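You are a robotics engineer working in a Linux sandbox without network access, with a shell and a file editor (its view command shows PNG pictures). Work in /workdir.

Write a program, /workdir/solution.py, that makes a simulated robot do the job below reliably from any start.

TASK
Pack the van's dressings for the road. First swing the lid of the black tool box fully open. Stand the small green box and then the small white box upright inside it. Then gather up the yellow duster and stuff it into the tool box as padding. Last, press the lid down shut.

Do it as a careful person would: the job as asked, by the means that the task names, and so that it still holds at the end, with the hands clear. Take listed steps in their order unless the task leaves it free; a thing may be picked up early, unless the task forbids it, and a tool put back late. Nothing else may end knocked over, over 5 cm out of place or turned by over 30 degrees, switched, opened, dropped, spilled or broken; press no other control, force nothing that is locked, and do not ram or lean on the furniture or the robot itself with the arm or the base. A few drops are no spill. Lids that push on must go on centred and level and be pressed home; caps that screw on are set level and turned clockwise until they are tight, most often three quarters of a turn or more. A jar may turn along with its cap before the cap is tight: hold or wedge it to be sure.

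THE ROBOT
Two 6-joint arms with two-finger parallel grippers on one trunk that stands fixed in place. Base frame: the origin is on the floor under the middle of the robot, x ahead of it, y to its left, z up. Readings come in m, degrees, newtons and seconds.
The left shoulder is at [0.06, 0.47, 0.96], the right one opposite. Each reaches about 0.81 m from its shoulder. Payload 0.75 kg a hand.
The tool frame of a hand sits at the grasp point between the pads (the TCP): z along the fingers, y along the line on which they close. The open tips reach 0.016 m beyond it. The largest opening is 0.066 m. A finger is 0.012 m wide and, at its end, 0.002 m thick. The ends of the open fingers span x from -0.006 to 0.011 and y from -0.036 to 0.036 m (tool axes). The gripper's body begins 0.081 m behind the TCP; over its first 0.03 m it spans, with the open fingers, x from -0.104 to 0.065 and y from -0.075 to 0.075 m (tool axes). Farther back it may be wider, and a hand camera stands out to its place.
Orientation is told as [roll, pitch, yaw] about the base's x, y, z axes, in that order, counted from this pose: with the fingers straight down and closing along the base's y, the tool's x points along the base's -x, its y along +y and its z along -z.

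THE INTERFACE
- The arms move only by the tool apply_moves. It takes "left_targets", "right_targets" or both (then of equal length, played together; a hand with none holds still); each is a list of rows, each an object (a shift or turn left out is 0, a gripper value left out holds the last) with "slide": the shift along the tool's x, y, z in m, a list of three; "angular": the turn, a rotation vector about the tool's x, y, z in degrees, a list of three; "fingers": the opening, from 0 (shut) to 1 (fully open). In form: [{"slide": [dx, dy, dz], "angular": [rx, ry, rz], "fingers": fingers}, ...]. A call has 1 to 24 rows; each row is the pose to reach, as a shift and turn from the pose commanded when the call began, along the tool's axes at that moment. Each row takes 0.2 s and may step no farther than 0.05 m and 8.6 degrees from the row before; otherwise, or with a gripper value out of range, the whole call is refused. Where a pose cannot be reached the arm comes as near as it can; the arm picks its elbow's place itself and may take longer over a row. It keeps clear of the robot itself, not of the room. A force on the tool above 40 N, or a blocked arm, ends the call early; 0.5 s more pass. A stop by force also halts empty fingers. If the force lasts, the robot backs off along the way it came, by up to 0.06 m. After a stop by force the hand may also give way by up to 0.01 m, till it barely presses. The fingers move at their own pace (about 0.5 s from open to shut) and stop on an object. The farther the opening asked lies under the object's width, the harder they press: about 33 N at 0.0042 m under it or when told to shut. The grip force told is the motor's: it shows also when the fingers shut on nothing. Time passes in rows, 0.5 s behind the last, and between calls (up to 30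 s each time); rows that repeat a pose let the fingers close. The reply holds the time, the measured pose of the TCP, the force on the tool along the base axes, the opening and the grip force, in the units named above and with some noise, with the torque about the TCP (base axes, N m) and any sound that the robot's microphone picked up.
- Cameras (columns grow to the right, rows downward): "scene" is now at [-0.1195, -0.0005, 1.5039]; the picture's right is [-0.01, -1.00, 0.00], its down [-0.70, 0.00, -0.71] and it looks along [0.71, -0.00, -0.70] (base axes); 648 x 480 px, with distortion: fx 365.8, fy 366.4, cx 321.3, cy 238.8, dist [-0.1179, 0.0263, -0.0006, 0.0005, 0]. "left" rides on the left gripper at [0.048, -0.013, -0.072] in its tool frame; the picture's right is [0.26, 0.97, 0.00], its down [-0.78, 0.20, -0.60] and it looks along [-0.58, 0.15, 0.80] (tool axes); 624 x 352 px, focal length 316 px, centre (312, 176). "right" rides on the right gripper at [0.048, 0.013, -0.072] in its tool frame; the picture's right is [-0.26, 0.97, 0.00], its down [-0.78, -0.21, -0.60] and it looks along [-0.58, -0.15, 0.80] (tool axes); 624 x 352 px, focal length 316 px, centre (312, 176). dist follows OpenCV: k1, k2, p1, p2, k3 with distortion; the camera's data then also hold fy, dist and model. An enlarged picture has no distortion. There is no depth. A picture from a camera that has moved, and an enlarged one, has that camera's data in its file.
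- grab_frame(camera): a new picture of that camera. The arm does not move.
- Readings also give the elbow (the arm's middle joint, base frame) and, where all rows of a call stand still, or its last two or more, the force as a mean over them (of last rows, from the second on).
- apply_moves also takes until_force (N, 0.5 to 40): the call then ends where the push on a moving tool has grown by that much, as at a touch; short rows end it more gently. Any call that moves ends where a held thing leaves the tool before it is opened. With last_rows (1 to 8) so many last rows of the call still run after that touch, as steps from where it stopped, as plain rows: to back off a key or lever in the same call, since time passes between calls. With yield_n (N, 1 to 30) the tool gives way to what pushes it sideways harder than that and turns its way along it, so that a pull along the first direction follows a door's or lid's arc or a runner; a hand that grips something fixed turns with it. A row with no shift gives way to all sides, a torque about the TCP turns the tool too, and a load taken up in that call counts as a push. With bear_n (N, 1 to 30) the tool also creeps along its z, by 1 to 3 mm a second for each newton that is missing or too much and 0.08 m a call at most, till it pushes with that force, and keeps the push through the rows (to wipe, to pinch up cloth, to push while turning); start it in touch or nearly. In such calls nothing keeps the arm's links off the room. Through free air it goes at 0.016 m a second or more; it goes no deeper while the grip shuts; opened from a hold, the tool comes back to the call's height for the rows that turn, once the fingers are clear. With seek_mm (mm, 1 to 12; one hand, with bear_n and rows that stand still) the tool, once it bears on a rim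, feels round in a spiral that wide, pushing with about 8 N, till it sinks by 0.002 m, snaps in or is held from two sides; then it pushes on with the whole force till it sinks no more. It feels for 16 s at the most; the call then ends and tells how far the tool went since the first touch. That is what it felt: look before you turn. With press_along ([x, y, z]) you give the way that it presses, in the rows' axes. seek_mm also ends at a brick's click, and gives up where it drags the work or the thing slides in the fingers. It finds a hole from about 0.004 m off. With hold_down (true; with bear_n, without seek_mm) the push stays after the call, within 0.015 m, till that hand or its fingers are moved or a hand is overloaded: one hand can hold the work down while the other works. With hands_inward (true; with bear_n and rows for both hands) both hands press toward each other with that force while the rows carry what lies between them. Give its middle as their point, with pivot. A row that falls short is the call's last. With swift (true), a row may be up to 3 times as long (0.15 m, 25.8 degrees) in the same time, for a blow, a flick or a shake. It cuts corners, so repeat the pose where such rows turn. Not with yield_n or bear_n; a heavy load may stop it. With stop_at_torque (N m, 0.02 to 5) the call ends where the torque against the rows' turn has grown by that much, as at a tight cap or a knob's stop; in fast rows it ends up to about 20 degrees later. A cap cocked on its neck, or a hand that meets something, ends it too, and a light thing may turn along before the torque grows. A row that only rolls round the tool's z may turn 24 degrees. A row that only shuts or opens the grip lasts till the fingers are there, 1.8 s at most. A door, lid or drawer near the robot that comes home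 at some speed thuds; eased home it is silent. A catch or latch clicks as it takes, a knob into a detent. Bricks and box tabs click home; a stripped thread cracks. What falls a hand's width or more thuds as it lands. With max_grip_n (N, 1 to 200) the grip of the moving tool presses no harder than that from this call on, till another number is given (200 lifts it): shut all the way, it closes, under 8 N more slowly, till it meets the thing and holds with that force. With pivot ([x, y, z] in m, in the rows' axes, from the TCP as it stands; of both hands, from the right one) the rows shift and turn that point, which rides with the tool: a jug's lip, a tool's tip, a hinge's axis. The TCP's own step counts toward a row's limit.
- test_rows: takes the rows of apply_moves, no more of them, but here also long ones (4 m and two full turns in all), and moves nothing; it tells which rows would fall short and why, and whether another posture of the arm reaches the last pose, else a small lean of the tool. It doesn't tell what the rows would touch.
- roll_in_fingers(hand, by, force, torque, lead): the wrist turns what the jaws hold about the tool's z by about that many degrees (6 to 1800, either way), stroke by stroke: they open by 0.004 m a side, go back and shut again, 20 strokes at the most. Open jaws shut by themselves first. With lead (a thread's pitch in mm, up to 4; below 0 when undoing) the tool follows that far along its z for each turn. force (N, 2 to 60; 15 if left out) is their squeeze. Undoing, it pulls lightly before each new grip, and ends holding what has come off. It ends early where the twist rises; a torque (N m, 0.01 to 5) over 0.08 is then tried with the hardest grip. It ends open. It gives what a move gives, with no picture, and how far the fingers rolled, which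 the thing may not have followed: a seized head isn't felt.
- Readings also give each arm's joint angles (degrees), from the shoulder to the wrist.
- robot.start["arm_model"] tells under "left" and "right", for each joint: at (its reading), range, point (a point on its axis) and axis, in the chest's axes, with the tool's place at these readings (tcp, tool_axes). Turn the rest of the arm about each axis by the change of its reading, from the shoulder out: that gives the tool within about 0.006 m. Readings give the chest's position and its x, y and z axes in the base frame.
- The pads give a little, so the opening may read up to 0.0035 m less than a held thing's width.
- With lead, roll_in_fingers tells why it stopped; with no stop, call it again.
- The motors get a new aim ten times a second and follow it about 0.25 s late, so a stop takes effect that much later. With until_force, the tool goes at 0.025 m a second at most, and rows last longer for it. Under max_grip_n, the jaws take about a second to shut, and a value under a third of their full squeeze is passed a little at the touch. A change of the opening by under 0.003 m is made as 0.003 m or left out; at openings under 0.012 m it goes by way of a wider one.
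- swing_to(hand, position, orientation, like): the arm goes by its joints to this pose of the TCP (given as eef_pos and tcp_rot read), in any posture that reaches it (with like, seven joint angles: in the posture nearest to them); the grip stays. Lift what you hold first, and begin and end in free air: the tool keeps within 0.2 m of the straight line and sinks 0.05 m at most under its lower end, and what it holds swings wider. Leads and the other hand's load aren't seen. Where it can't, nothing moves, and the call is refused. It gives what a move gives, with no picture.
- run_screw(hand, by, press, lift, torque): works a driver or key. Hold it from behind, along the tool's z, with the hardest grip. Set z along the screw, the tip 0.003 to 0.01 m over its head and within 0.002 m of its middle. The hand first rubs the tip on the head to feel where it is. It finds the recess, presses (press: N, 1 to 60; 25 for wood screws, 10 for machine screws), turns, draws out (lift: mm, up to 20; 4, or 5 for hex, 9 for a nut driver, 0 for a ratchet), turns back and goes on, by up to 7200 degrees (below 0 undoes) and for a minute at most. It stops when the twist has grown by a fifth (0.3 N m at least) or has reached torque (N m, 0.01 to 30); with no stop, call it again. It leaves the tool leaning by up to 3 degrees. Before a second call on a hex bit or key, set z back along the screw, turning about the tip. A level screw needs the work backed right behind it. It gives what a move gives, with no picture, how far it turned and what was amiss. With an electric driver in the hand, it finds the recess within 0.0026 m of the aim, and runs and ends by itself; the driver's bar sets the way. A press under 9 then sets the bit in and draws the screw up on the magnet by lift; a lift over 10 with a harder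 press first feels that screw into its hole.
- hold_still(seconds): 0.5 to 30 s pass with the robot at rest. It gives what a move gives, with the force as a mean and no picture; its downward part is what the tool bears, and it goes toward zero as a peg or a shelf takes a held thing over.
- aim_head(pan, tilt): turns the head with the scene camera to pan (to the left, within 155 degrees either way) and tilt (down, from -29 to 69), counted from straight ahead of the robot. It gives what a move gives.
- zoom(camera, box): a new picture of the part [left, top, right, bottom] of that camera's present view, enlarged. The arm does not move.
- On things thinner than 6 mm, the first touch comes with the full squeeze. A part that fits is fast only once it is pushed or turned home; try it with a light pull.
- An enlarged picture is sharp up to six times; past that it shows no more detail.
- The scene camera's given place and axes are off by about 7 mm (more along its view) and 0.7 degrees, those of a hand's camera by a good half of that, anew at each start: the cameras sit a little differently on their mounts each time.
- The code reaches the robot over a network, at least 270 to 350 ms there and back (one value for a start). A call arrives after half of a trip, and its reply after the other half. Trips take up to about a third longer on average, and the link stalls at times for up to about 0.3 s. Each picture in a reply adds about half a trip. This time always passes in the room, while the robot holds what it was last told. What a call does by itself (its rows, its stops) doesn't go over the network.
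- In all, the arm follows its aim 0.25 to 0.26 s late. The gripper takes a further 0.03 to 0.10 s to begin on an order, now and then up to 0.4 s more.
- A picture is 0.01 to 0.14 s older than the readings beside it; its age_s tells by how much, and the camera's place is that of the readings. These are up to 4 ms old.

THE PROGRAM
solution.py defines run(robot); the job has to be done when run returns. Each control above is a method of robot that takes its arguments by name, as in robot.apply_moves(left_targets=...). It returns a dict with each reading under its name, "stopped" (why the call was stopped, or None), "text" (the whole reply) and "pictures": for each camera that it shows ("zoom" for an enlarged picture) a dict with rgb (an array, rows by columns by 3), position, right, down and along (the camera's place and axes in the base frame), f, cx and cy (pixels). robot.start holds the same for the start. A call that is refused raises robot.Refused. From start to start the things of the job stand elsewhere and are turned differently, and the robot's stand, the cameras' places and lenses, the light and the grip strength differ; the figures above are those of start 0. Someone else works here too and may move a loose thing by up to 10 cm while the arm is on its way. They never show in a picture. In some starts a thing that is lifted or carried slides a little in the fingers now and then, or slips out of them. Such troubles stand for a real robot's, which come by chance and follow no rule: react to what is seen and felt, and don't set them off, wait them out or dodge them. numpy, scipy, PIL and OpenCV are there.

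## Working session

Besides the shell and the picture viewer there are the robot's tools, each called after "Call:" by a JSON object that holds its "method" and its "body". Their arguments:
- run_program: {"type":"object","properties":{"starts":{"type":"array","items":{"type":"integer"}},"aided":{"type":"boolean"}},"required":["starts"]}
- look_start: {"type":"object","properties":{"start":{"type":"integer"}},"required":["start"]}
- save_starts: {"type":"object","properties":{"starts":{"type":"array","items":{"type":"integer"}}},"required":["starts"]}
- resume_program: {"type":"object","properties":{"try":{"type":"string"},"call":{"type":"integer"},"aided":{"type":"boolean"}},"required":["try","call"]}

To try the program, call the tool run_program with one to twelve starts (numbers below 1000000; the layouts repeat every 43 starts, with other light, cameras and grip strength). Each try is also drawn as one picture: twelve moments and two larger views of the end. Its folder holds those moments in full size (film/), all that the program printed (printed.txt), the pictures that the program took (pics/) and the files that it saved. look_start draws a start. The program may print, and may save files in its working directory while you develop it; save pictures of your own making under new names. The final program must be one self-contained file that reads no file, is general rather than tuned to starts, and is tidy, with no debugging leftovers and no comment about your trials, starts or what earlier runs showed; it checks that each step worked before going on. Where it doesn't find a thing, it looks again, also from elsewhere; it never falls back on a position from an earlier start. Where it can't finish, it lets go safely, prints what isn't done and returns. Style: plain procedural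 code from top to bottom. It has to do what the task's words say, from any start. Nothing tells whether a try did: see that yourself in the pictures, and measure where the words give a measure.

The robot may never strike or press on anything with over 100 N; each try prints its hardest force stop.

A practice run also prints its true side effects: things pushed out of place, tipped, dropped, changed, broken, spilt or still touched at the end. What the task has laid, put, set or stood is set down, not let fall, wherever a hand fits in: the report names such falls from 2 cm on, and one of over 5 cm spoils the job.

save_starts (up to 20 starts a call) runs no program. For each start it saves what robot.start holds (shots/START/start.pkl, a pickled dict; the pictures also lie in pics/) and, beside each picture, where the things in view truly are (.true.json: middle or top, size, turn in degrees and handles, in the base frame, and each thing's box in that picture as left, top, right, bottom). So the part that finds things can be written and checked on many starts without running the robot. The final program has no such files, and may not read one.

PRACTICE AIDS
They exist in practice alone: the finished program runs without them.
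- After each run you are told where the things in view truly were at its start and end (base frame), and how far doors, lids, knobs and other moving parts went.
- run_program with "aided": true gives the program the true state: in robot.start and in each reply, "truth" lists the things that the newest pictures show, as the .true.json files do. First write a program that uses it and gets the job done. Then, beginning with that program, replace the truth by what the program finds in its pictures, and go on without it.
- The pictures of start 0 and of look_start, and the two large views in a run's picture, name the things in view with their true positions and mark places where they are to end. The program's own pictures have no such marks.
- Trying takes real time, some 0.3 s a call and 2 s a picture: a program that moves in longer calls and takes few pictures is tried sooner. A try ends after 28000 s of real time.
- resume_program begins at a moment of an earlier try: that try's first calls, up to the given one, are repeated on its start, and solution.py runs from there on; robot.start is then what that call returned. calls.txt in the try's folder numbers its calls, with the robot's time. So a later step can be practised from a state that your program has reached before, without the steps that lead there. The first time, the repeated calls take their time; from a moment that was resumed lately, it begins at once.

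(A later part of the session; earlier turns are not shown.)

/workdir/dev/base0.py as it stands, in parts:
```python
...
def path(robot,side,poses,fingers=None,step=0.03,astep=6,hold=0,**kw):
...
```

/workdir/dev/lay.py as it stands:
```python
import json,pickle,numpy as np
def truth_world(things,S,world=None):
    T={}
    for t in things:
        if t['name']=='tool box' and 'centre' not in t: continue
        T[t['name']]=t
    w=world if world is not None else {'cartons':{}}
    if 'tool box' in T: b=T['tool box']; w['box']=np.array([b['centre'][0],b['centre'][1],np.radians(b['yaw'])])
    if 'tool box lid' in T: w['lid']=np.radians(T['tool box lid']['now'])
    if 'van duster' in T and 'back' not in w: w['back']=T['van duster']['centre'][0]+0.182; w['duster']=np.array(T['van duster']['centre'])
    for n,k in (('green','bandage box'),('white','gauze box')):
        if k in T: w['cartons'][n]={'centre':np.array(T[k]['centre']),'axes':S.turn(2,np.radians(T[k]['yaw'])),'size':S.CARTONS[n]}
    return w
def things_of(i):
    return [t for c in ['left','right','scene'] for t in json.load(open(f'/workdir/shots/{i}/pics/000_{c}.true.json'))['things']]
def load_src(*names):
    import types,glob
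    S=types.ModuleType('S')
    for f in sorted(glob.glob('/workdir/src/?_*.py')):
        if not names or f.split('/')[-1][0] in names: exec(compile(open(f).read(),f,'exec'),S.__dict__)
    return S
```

View /workdir/pics/s1.png

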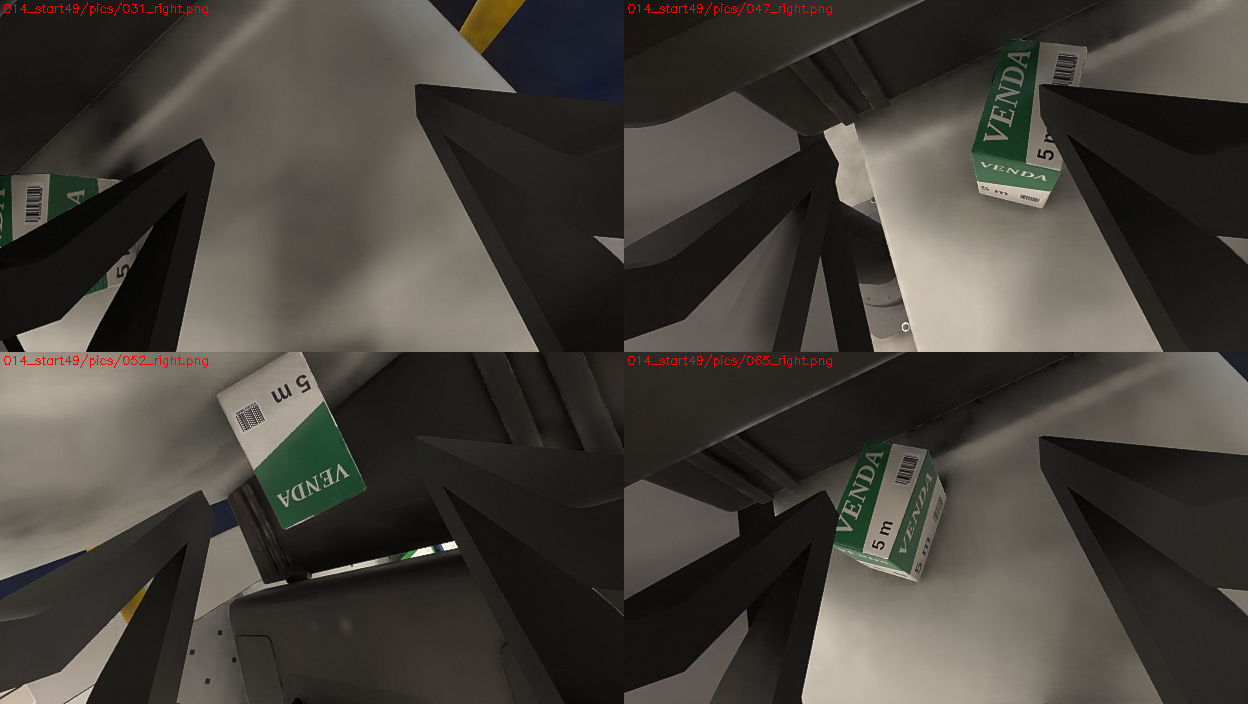

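```bash
cd /workdir/dev; python3 showlog.py ../runs/014_start66 | grep -v " sw \|stopped in row.*changed by" | cut -c1-150 | tail -n +18 | head -190
```

```text
12 ap r 21.5 [467 -48 1154] e [0 0 -4] F [-9 -19 -4] g0.0/19
13 ap r 22.7 [466 -46 1158] e [-1 2 0] F [-6 -11 -1] g0.0/19
14 ap r 27.8 [586 -46 1185] e [0 -1 -1] F [-20 -24 -8] g0.0/19 lid105.0 box[478 120 942]-89/0
15 ap r 30.4 [467 -47 1152] e [0 1 -6] F [12 20 1] g0.0/18
16 ap r 36.4 [299 -470 1155] e [-1 0 -2] F [12 2 10] g0.0/19
17 zoom scene
   # fitbox [0.472 0.121] -88.3 lid 107.7  0.50
   # lid_overlap -> -0.035
18 zoom scene
   # fit green up [ 0.476 -0.134  0.912] 13 0.89
   # fit green flat [ 0.497 -0.138  0.9  ] 170 0.79
19 zoom scene
   # fit white up [ 0.502 -0.289  0.92 ] 138 0.77
   # fit white flat [ 0.548 -0.308  0.9  ] 62 0.65
   # choose_end -> 1
   # TAKE green right room 0.014
20 ap r 54.2 [299 -470 1156] e [-1 0 -2] F [11 0 8] g65.5/0
21 ap r 58.1 [424 -169 959] e [-2 -1 -2] F [3 2 8] g65.5/0
22 ap r 59.4 [425 -169 960] e [-1 -1 -2] F [-10 -10 1] g65.5/0
23 grab_frame right
   # fit green up [ 0.493 -0.152  0.905] 11 0.92
   # fit green flat [ 0.514 -0.142  0.908] 122 0.88
24 ap r 62.5 [464 -171 953] e [-2 -1 -1] F [-12 -9 0] g65.5/0 G[480 -141 912]15/0
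25 ap r 67.0 [492 -155 921] e [-1 -2 -1] F [-11 -10 3] g65.5/0 G[480 -141 912]16/0
   # feel_to right -> 0.002
26 ap r 69.4 [494 -155 922] e [1 -2 -1] F [-11 -11 0] g40.3/11 G[483 -144 913]25/0
27 ap r 71.2 [492 -156 958] e [-1 -3 -4] F [-1 -2 -11] g40.3/11 G[483 -147 949]25/0
   # take_carton green -> True
   # STAND green room 0.017 [0.508 0.059 0.917]
28 ap r 77.6 [543 -177 1135] e .. F [10 8 10] g39.4/11 G[535 -170 1128]-17/9
29 ap r 81.8 [507 57 1027] e [-1 -2 -7] F [-8 -10 -2] g39.4/11 G[499 61 1019]42/1
30 ap r 83.0 [508 58 1035] e [0 -1 1] F [-9 -10 -11] g39.4/10 G[501 62 1027]42/1
   # feel_to right -> 0.105
41 ap r 97.1 [507 57 1026] e [-1 -1 -8] F [-18 -23 -11] g39.4/11 G[500 61 1018]42/1 stops so far: 1, the hardest at 40 N stopped in row 7 (right hand)
   # stand_carton green -> False
43 zoom scene
   # fitbox [0.473 0.122] -88.4 lid 107.8  0.43
   # STAND green room 0.017 [0.508 0.06  0.917]
44 ap r 100.8 [508 59 1028] e [0 -1 -6] F [20 24 4] g39.4/11 G[500 63 1020]42/1 stops so far: 1, the hardest at 40 N
45 ap r 102.1 [508 59 1031] e [0 0 -3] F [4 5 -5] g39.4/11 G[501 63 1023]42/2 stops so far: 1, the hardest at 40 N
46 ap r 103.3 [508 60 1032] e [1 0 -1] F [-3 -3 -10] g39.4/11 G[501 63 1025]42/2 stops so far: 1, the hardest at 40 N
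   # feel_to right -> 0.121
53 ap r 113.1 [507 58 1032] e [0 -1 -1] F [-19 -22 -11] g39.1/10 G[499 62 1024]42/1 stops so far: 2, the hardest at 40 N stopped in row 9 (right hand)
   # stand_carton green -> False
55 zoom scene G[499 62 1023]42/1
   # fitbox [0.473 0.123] -88.3 lid 110.9  0.47
   # STAND green room 0.017 [0.509 0.061 0.917]
56 ap r 116.8 [508 59 1028] e [0 -1 -6] F [3 3 -4] g39.1/11 G[500 63 1020]42/1 stops so far: 2, the hardest at 40 N
57 ap r 118.1 [508 59 1028] e [0 -1 -6] F [0 0 -6] g39.1/11 stops so far: 2, the hardest at 40 N
58 ap r 119.8 [509 61 1035] e [1 1 2] F [-6 -7 -4] g39.1/11 G[502 65 1027]42/2 stops so far: 3, the hardest at 40 N stopped in row 2 (right hand): the
   # stand_carton green -> False
60 zoom scene
   # fitbox [0.473 0.122] -88.4 lid 107.8  0.43
   # STAND green room 0.016 [0.508 0.06  0.917]
61 ap r 124.1 [508 58 1032] e [0 -1 -3] F [-26 -26 -10] g39.1/11 G[502 60 1022]57/1 stops so far: 3, the hardest at 40 N
   # feel_to right -> 0.019
80 ap r 151.7 [506 56 927] e [-1 0 0] F [-11 -10 -3] g55.9/0 G[499 59 916]59/0 stops so far: 3, the hardest at 40 N
81 ap r 153.9 [508 59 1032] e [0 -1 -1] F [-25 -26 -11] g55.9/0 stops so far: 3, the hardest at 40 N
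   # stand_carton green -> True
   # plan_look left room 0.036 pick None cpu 0.0
82 ap r 155.5 [522 43 1051] e .. F [-26 -24 -13] g55.9/0 stops so far: 4, the hardest at 40 N stopped in row 3 (right hand): the force on the tool pas
   # travel right -> False
84 ap r 161.6 [300 -469 1156] e [1 1 -2] F [13 1 9] g55.9/0 stops so far: 4, the hardest at 40 N
85 ap l 166.5 [479 76 1008] e [1 0 1] F [-18 20 -7] g66.0/0 stops so far: 4, the hardest at 40 N
86 grab_frame left
   # fit green up [0.501 0.06  0.923] 58 0.96
   # fit green flat [0.517 0.059 0.901] 151 0.88
   # TAKE white right room 0.048
87 ap l 174.9 [299 471 1154] e [0 1 -3] F [12 0 8] g66.0/0 stops so far: 4, the hardest at 40 N
88 ap r 176.3 [299 -470 1155] e [0 0 -2] F [10 0 8] g66.0/0 stops so far: 4, the hardest at 40 N
89 ap r 181.9 [505 -320 1025] e [-11 -17 16] F [-20 -7 -7] g66.0/0 stops so far: 4, the hardest at 40 N
90 ap r 183.4 [517 -302 1008] e [1 1 -2] F [-15 -5 -3] g66.0/0 stops so far: 4, the hardest at 40 N
91 grab_frame right
   # fit white up [ 0.501 -0.288  0.916] 136 0.92
   # fit white flat [ 0.485 -0.261  0.891] 46 0.76
92 ap r 186.6 [500 -289 980] e [-1 0 -6] F [23 9 4] g66.0/0 stops so far: 4, the hardest at 40 N
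93 ap r 187.9 [501 -288 984] e [1 1 -1] F [-3 -2 -9] g66.0/0 stops so far: 4, the hardest at 40 N
100 ap r 198.3 [499 -289 938] e [-1 0 -2] F [6 3 6] g66.0/0 stops so far: 4, the hardest at 40 N
   # feel_to right -> 0.002
101 ap r 201.0 [499 -289 935] e [-2 -1 -5] F [-3 -2 3] g38.6/11 W[505 -292 920]-45/0 stops so far: 4, the hardest at 40 N
102 ap r 202.4 [500 -289 974] e [-1 0 -6] F [-2 -1 -11] g38.6/11 W[506 -292 959]-45/1 stops so far: 4, the hardest at 40 N
   # take_carton white -> True
   # STAND white room 0.023 [ 0.07  -0.1    0.873]
103 ap r 208.2 [194 -52 1054] e .. F [6 15 4] g38.6/11 W[196 -47 1042]-80/24 stops so far: 4, the hardest at 40 N
104 ap r 210.6 [70 -103 997] e [0 -2 0] F [0 2 5] g38.6/11 W[70 -101 985]-90/5 stops so far: 4, the hardest at 40 N
105 ap r 216.3 [70 -102 891] e [0 -2 18] F [2 3 7] g38.6/12 W[67 -99 879]-90/5 stops so far: 4, the hardest at 40 N
   # feel_to right -> 0.012
110 ap r 223.0 [70 -98 884] e [0 0 0] F [0 4 2] g55.7/0 W[67 -95 873]-90/0 stops so far: 4, the hardest at 40 N
111 ap r 225.3 [69 -103 993] e [-1 -2 -4] F [-2 -2 -10] g55.7/0 stops so far: 4, the hardest at 40 N
   # stand_carton white -> True
112 ap r 230.0 [299 -469 1155] e [-1 1 -2] F [0 2 -12] g55.7/0 stops so far: 4, the hardest at 40 N
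113 zoom scene
   # fit white up [ 0.066 -0.091  0.873] 90 0.95
   # fit white flat [ 0.078 -0.098  0.853] -0 0.78
   # TAKE white left room 0.018
114 ap l 239.7 [65 -70 961] e [-1 1 -1] F [0 25 -5] g66.0/0 stops so far: 4, the hardest at 40 N
115 grab_frame left
   # fit white up [ 0.073 -0.096  0.882] 90 0.94
   # fit white flat [ 0.086 -0.137  0.853] -0 0.82
116 ap l 243.6 [74 -94 950] e [1 2 -2] F [-2 32 -6] g66.0/0 stops so far: 4, the hardest at 40 N
   # feel_to left -> 0.004
127 ap l 259.7 [74 -93 906] e [0 0 0] F [-1 -8 2] g38.6/11 W[72 -96 874]-90/4 stops so far: 4, the hardest at 40 N
128 ap l 261.3 [75 -94 945] e [1 2 -2] F [-1 31 -7] g38.6/11 W[72 -97 909]-91/5 stops so far: 4, the hardest at 40 N
   # take_carton white -> True
   # STAND white room 0.02 [0.455 0.142 0.924]
129 ap l 267.1 [454 145 1046] e [-1 2 -2] F [1 -1 4] g38.6/11 W[448 140 1015]-134/0 stops so far: 4, the hardest at 40 N
   # feel_to left -> 0.041
148 ap l 292.1 [454 145 965] e [0 1 -1] F [-6 6 -3] g55.7/0 W[445 143 924]-133/0 box[478 120 941]-89/0 stops so far: 4, the hardest at 40 N
149 ap l 294.1 [454 143 1048] e [-1 1 -1] F [-21 18 -11] g55.7/0 stops so far: 4, the hardest at 40 N
   # stand_carton white -> True
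   # plan_look left room 0.03 pick None cpu 0.0
150 ap l 295.4 [454 143 1049] e [-1 0 0] F [-14 12 -7] g65.8/0 stops so far: 4, the hardest at 40 N
151 ap l 298.5 [450 167 1009] e [1 1 -8] F [21 -17 5] g65.8/0 stops so far: 4, the hardest at 40 N
152 ap l 299.8 [446 166 1016] e [-2 1 -2] F [15 -11 2] g65.8/0 stops so far: 4, the hardest at 40 N
153 grab_frame left
   # fit white up [0.447 0.146 0.93 ] 47 0.90
   # fit white flat [0.457 0.131 0.902] 138 0.86
154 ap l 305.2 [298 470 1154] e [-1 0 -3] F [12 -1 7] g65.8/0 stops so far: 4, the hardest at 40 N
155 zoom scene
   # fitbox [0.473 0.122] -88.3 lid 110.9  0.54
   # plan_lid_push left room -0.018 pick None cpu 0.1
   # plan_lid_pinch right room 0.016 pick None cpu 0.1
156 ap r 312.2 [581 -301 1145] e .. F [-16 -11 -7] g55.7/0 stops so far: 4, the hardest at 40 N
157 ap r 315.3 [575 -69 1129] e [0 2 -13] F [-14 -19 -3] g55.7/0 stops so far: 4, the hardest at 40 N
158 ap r 316.6 [575 -67 1135] e [0 4 -7] F [-3 -1 -9] g55.7/0 stops so far: 4, the hardest at 40 N
159 ap r 317.9 [575 -68 1141] e [0 3 -1] F [0 -2 -7] g55.7/0 stops so far: 4, the hardest at 40 N
160 ap r 321.5 [646 -68 1134] e [1 1 -8] F [-23 -21 -5] g55.7/0 stops so far: 4, the hardest at 40 N
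161 ap r 322.8 [646 -68 1136] e [1 0 -6] F [4 4 -6] g55.7/0 stops so far: 4, the hardest at 40 N
162 ap r 324.1 [644 -67 1142] e [-1 2 1] F [13 15 -2] g55.7/0 stops so far: 4, the hardest at 40 N
163 ap r 330.0 [652 -79 1145] e [7 -10 2] F [4 -2 1] g4.8/6 lid104.9 G[501 66 916]60/0 W[446 148 924]-132/0 box[479 126 942]-88/0 stops so far: 4, the
164 ap r 335.3 [533 -80 1137] e [5 -8 0] F [12 11 6] g5.5/5 lid60.3 G[502 69 916]60/0 W[446 151 924]-132/0 box[480 129 942]-88/0 stops so far: 4, the 
165 zoom scene
   # fitbox [0.475 0.132] -87.0 lid 60.3  0.48
166 ap r 337.8 [532 -80 1137] e [5 -8 -3] F [5 5 -2] g5.5/5 lid60.2 stops so far: 4, the hardest at 40 N
167 ap r 340.1 [533 -80 1136] e [5 -8 -3] F [2 3 0] g35.5/0 lid54.0 box[479 129 942]-88/0 stops so far: 4, the hardest at 40 N
168 ap r 342.8 [425 -78 1118] e [7 -3 -25] F [13 18 -7] g37.0/3 lid43.4 G[432 54 917]47/0 W[397 148 924]-145/0 box[424 119 942]-101/0 stops so far: 4,
169 ap r 347.3 [440 -373 1128] e .. F [-6 -4 0] g44.9/6 lid105.0 G[411 -174 917]21/0 W[421 -72 925]-171/0 box[431 -115 942]-127/0 stops so far: 5, the
   # travel right -> False
171 ap r 350.5 [411 -403 1116] e .. F [-2 -1 1] g48.2/1 G[382 -192 927]17/8 W[404 -91 943]-176/8 box[410 -136 955]-132/8 stops so far: 6, the hardest 
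   # travel right -> False
173 zoom scene
   # fitbox [ 0.439 -0.109] -131.4 lid 94.0  0.02
174 aim_head 
175 grab_frame scene
   # fitbox [ 0.418 -0.133] -132.9 lid 111.2  0.30
   # plan_lid_push right room -0.024 pick None cpu 0.3
   # plan_lid_pinch right room 0.005 pick None cpu 0.1
176 ap r 358.7 [410 -402 1116] e [-1 2 0] F [0 1 1] g55.7/0 G[384 -194 927]17/8 W[404 -93 942]-175/8 box[411 -137 955]-132/8 stops so far: 6, the hard
177 ap r 362.2 [357 -358 1169] e [-2 0 -3] F [8 10 9] g55.7/0 G[386 -200 916]20/0 W[400 -97 924]-173/0 box[407 -139 941]-129/0 stops so far: 6, the ha
178 ap r 363.5 [358 -357 1170] e [-1 1 -2] F [-7 -7 -9] g55.7/0 stops so far: 6, the hardest at 40 N
179 ap r 366.1 [403 -387 1124] e [0 -1 -3] F [0 2 7] g55.7/0 stops so far: 6, the hardest at 40 N
180 ap r 367.4 [403 -385 1124] e [-1 1 -3] F [-9 -7 -8] g55.7/0 stops so far: 6, the hardest at 40 N
181 ap r 372.7 [404 -388 1126] e [0 -2 -1] F [-5 -4 0] g3.8/5 G[390 -196 916]20/0 W[402 -93 924]-172/0 box[410 -135 942]-128/0 stops so far: 6, the ha
182 ap r 378.9 [328 -322 1122] e [1 -7 0] F [-2 -4 6] g5.5/5 lid63.0 G[389 -185 916]19/0 W[404 -82 924]-173/0 box[411 -124 942]-130/0 stops so far: 6,
183 ap r 380.2 [325 -319 1120] e [-2 -4 -2] F [-2 -4 5] g5.5/5 lid60.6 G[390 -185 916]19/0 W[405 -82 924]-173/0 box[411 -124 942]-129/0 stops so far: 
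184 zoom scene
   # fitbox [ 0.406 -0.121] -128.6 lid 60.8  0.54
185 ap r 382.4 [324 -318 1120] e [-2 -4 -5] F [-2 -12 -9] g5.5/5 lid60.5 stops so far: 6, the hardest at 40 N
186 ap r 383.9 [324 -317 1121] e [-2 -3 -5] F [-5 -8 -6] g35.5/0 lid48.4 G[391 -186 916]20/0 W[405 -83 924]-172/0 box[412 -125 942]-129/0 stops so far
187 ap r 386.8 [235 -257 1142] e [0 -1 -7] F [2 -17 -12] g36.5/1 lid59.3 G[313 -143 916]0/0 W[361 -51 924]168/0 box[354 -92 942]-148/0 stops so far: 6
188 ap r 392.7 [231 -337 1148] e .. F [-1 2 -6] g36.2/0 lid105.0 G[306 -158 918]3/1 W[351 -63 927]171/1 box[346 -106 944]-146/1 stops so far: 6, the h
189 ap r 395.7 [300 -470 1156] e [1 0 -2] F [-11 0 -12] g36.5/0 G[306 -160 916]5/0 W[347 -63 924]172/0 box[344 -106 941]-143/0 stops so far: 6, the ha
190 zoom scene
   # fitbox [ 0.344 -0.1  ] -143.4 lid 104.5  0.52
   # plan_lid_push right room 0.031 pick None cpu 0.1
   # plan_lid_pinch None room -1.0 pick None cpu 0.0
191 ap r 400.1 [300 -471 1156] e [1 -1 -2] F [-8 0 -9] g0.0/19 stops so far: 6, the hardest at 40 N
192 ap r 405.2 [344 -409 1160] e [-1 0 -2] F [10 -4 7] g0.0/19 stops so far: 6, the hardest at 40 N
193 ap r 410.9 [260 -298 1197] e [38 -54 11] F [8 -3 9] g0.0/19 lid69.9 box[344 -106 942]-143/0 stops so far: 6, the hardest at 40 N
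194 ap r 416.1 [220 -245 1186] e [-2 -2 0] F [6 2 10] g0.0/19 lid2.4 G[296 -159 906]5/13 W[331 -61 922]172/13 box[329 -105 939]-142/13 stops so far: 6
195 ap r 421.9 [305 -406 1151] e .. F [-9 0 -13] g0.0/19 stops so far: 6, the hardest at 40 N
196 ap r 424.6 [299 -470 1156] e [0 0 -2] F [-11 1 -14] g0.0/19 stops so far: 6, the hardest at 40 N
197 zoom scene
   # fitbox [ 0.328 -0.089] -151.6 lid 5.3  0.13
   # plan_lid_press right room 0.034 pick None cpu 0.1
198 ap r 431.2 [254 -61 1120] e [0 -1 -2] F [-11 -23 -18] g0.0/19 stops so far: 6, the hardest at 40 N
199 ap r 433.6 [254 -60 1085] e [-1 0 -5] F [13 24 12] g0.0/19 stops so far: 6, the hardest at 40 N
200 ap r 438.1 [254 -60 1057] e [-1 0 -33] F [8 18 31] g0.0/19 lid-0.0 W[330 -61 922]172/13 heard: click stops so far: 6, the hardest at 40 N
202 ap r 441.9 [254 -61 1119] e [0 -1 -2] F [-11 -23 -18] g0.0/19 G[295 -159 906]5/13 stops so far: 6, the hardest at 40 N
   # press_lid -> True
203 ap r 447.6 [362 -435 1269] e .. F [10 3 12] g0.0/19 W[330 -62 922]172/13 stops so far: 6, the hardest at 40 N
204 ap r 449.9 [299 -470 1156] e [-1 0 -1] F [2 0 6] g0.0/19 stops so far: 6, the hardest at 40 N
```

```bash
cd /workdir/dev; cat > t6.py <<'E'
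import pickle,glob,numpy as np,os
rows=[]
for r in sorted(glob.glob('../runs/014*')):
    L=pickle.load(open(r+'/log.pkl','rb')); fs=sorted(glob.glob(r+'/pics/*.png'))
    print(r,'cpu',round(L[-1]['cpu']),'t',[d['t'] for d in L if 't' in d][-1],'pics',len(fs),'real',round(os.path.getmtime(fs[-1])-os.path.getmtime(fs[3])))
for r in sorted(glob.glob('../runs/01[234]*')):
    L=pickle.load(open(r+'/log.pkl','rb'))
    for d in L:
        s=d['side']
        if s and 't' in d and not d['args'].get('bear_n'): rows.append((d[s+'_joint angles'][3],d[s+'_joint angles'][5],np.linalg.norm(d[s+'_wrist_force'])))
R=np.array(rows)
for a in range(30,160,10):
    m=(R[:,0]>=a)&(R[:,0]<a+10)
    if m.any(): print(a,m.sum(),np.percentile(R[m,2],[50,90,100]).round())
E
python3 t6.py; ls -la --time-style=full-iso ../runs/014_start44 | head; head -c 1500 ../runs/014_start44/calls.txt
```

```text
../runs/014_start44 cpu 56 t 501.9 pics 33 real 0
../runs/014_start49 cpu 115 t 360.7 pics 80 real 0
../runs/014_start66 cpu 47 t 449.9 pics 27 real 0
../runs/014_start73 cpu 27 t 208.4 pics 18 real 0
30 118 [17. 33. 38.]
40 172 [21. 31. 37.]
50 86 [20. 29. 39.]
60 73 [18. 23. 27.]
70 84 [14. 22. 25.]
80 71 [15. 20. 27.]
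90 273 [ 9. 16. 23.]
100 57 [ 9. 17. 18.]
110 57 [ 8. 14. 21.]
120 16 [11. 13. 15.]
130 11 [12. 14. 17.]
140 20 [11. 12. 13.]
150 3 [ 6.  9. 10.]
total 2452
drwxr-xr-x  4 agent agent    4096 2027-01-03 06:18:28.317185277 +0000 .
drwxr-xr-x 31 agent agent    4096 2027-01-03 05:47:37.173268410 +0000 ..
-rw-r--r--  1 agent agent    5299 1970-01-01 00:00:00.000000000 +0000 calls.txt
drwxr-xr-x  2 agent agent    4096 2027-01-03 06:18:28.285185278 +0000 film
-rw-r--r--  1 agent agent 1359447 1970-01-01 00:00:00.000000000 +0000 film.png
-rw-r--r--  1 agent agent 1051337 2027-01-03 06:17:50.657186968 +0000 log.pkl
drwxr-xr-x  2 agent agent    4096 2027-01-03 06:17:02.123206927 +0000 pics
-rw-r--r--  1 agent agent       1 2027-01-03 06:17:50.657186968 +0000 printed.txt
-rw-r--r--  1 agent agent   67812 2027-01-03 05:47:33.860396783 +0000 solution.py
1 1.0 s swing_to
2 2.1 s swing_to
3 3.8 s aim_head
4 4.1 s grab_frame
5 6.7 s aim_head
6 7.1 s grab_frame
7 9.4 s zoom
8 10.6 s zoom
9 12.3 s zoom
10 15.5 s apply_moves
11 19.8 s apply_moves
12 24.1 s apply_moves
13 26.6 s apply_moves
14 30.9 s apply_moves
15 31.2 s zoom
16 32.7 s zoom
17 34.5 s zoom
18 36.2 s zoom
19 38.0 s zoom
20 39.8 s zoom
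21 41.7 s zoom
22 46.7 s apply_moves
23 47.1 s grab_frame
24 52.1 s apply_moves
25 52.4 s zoom
26 68.0 s apply_moves
27 68.4 s grab_frame
28 71.4 s apply_moves
29 72.9 s apply_moves
30 74.0 s swing_to
31 75.5 s apply_moves
32 76.7 s swing_to
33 78.3 s apply_moves
34 79.4 s swing_to
35 81.0 s apply_moves
36 82.2 s swing_to
37 83.8 s apply_moves
38 84.9 s swing_to
39 86.4 s apply_moves
40 87.5 s swing_to
41 90.2 s apply_moves
42 91.7 s apply_moves
43 98.0 s apply_moves
44 103.3 s apply_moves
45 104.7 s apply_moves
46 106.0 s apply_moves
47 107.5 s apply_moves
48 108.6 s swing_to
49 109.9 s apply_moves
50 111.0 s swing_to
51 112.6 s apply_moves
52 113.0 s zoom
53 115.3 s apply_moves
54 116.6 s apply_moves
55 117.9 s apply_moves
56 119.4 s apply_moves
57 120.5 s swing_to
58 126.1 s apply_moves
59 127.3 s swing_to
60 128.9 s apply_moves
61 130.1 s swing_to
62 132.0 s apply_moves
63 134.2 s apply_moves
64 140.4 s apply_moves
65 142.9 s apply_moves
66 143.3 s zoom
67 149.0 s apply_moves
68 155.2 s apply_moves
69 157.1 s apply_moves
70 158.5 s apply_moves
71 158.9 s grab_frame
72 161.7 s apply_moves
73 164.2 s apply_moves
74 165.3 s swing_to
7
```

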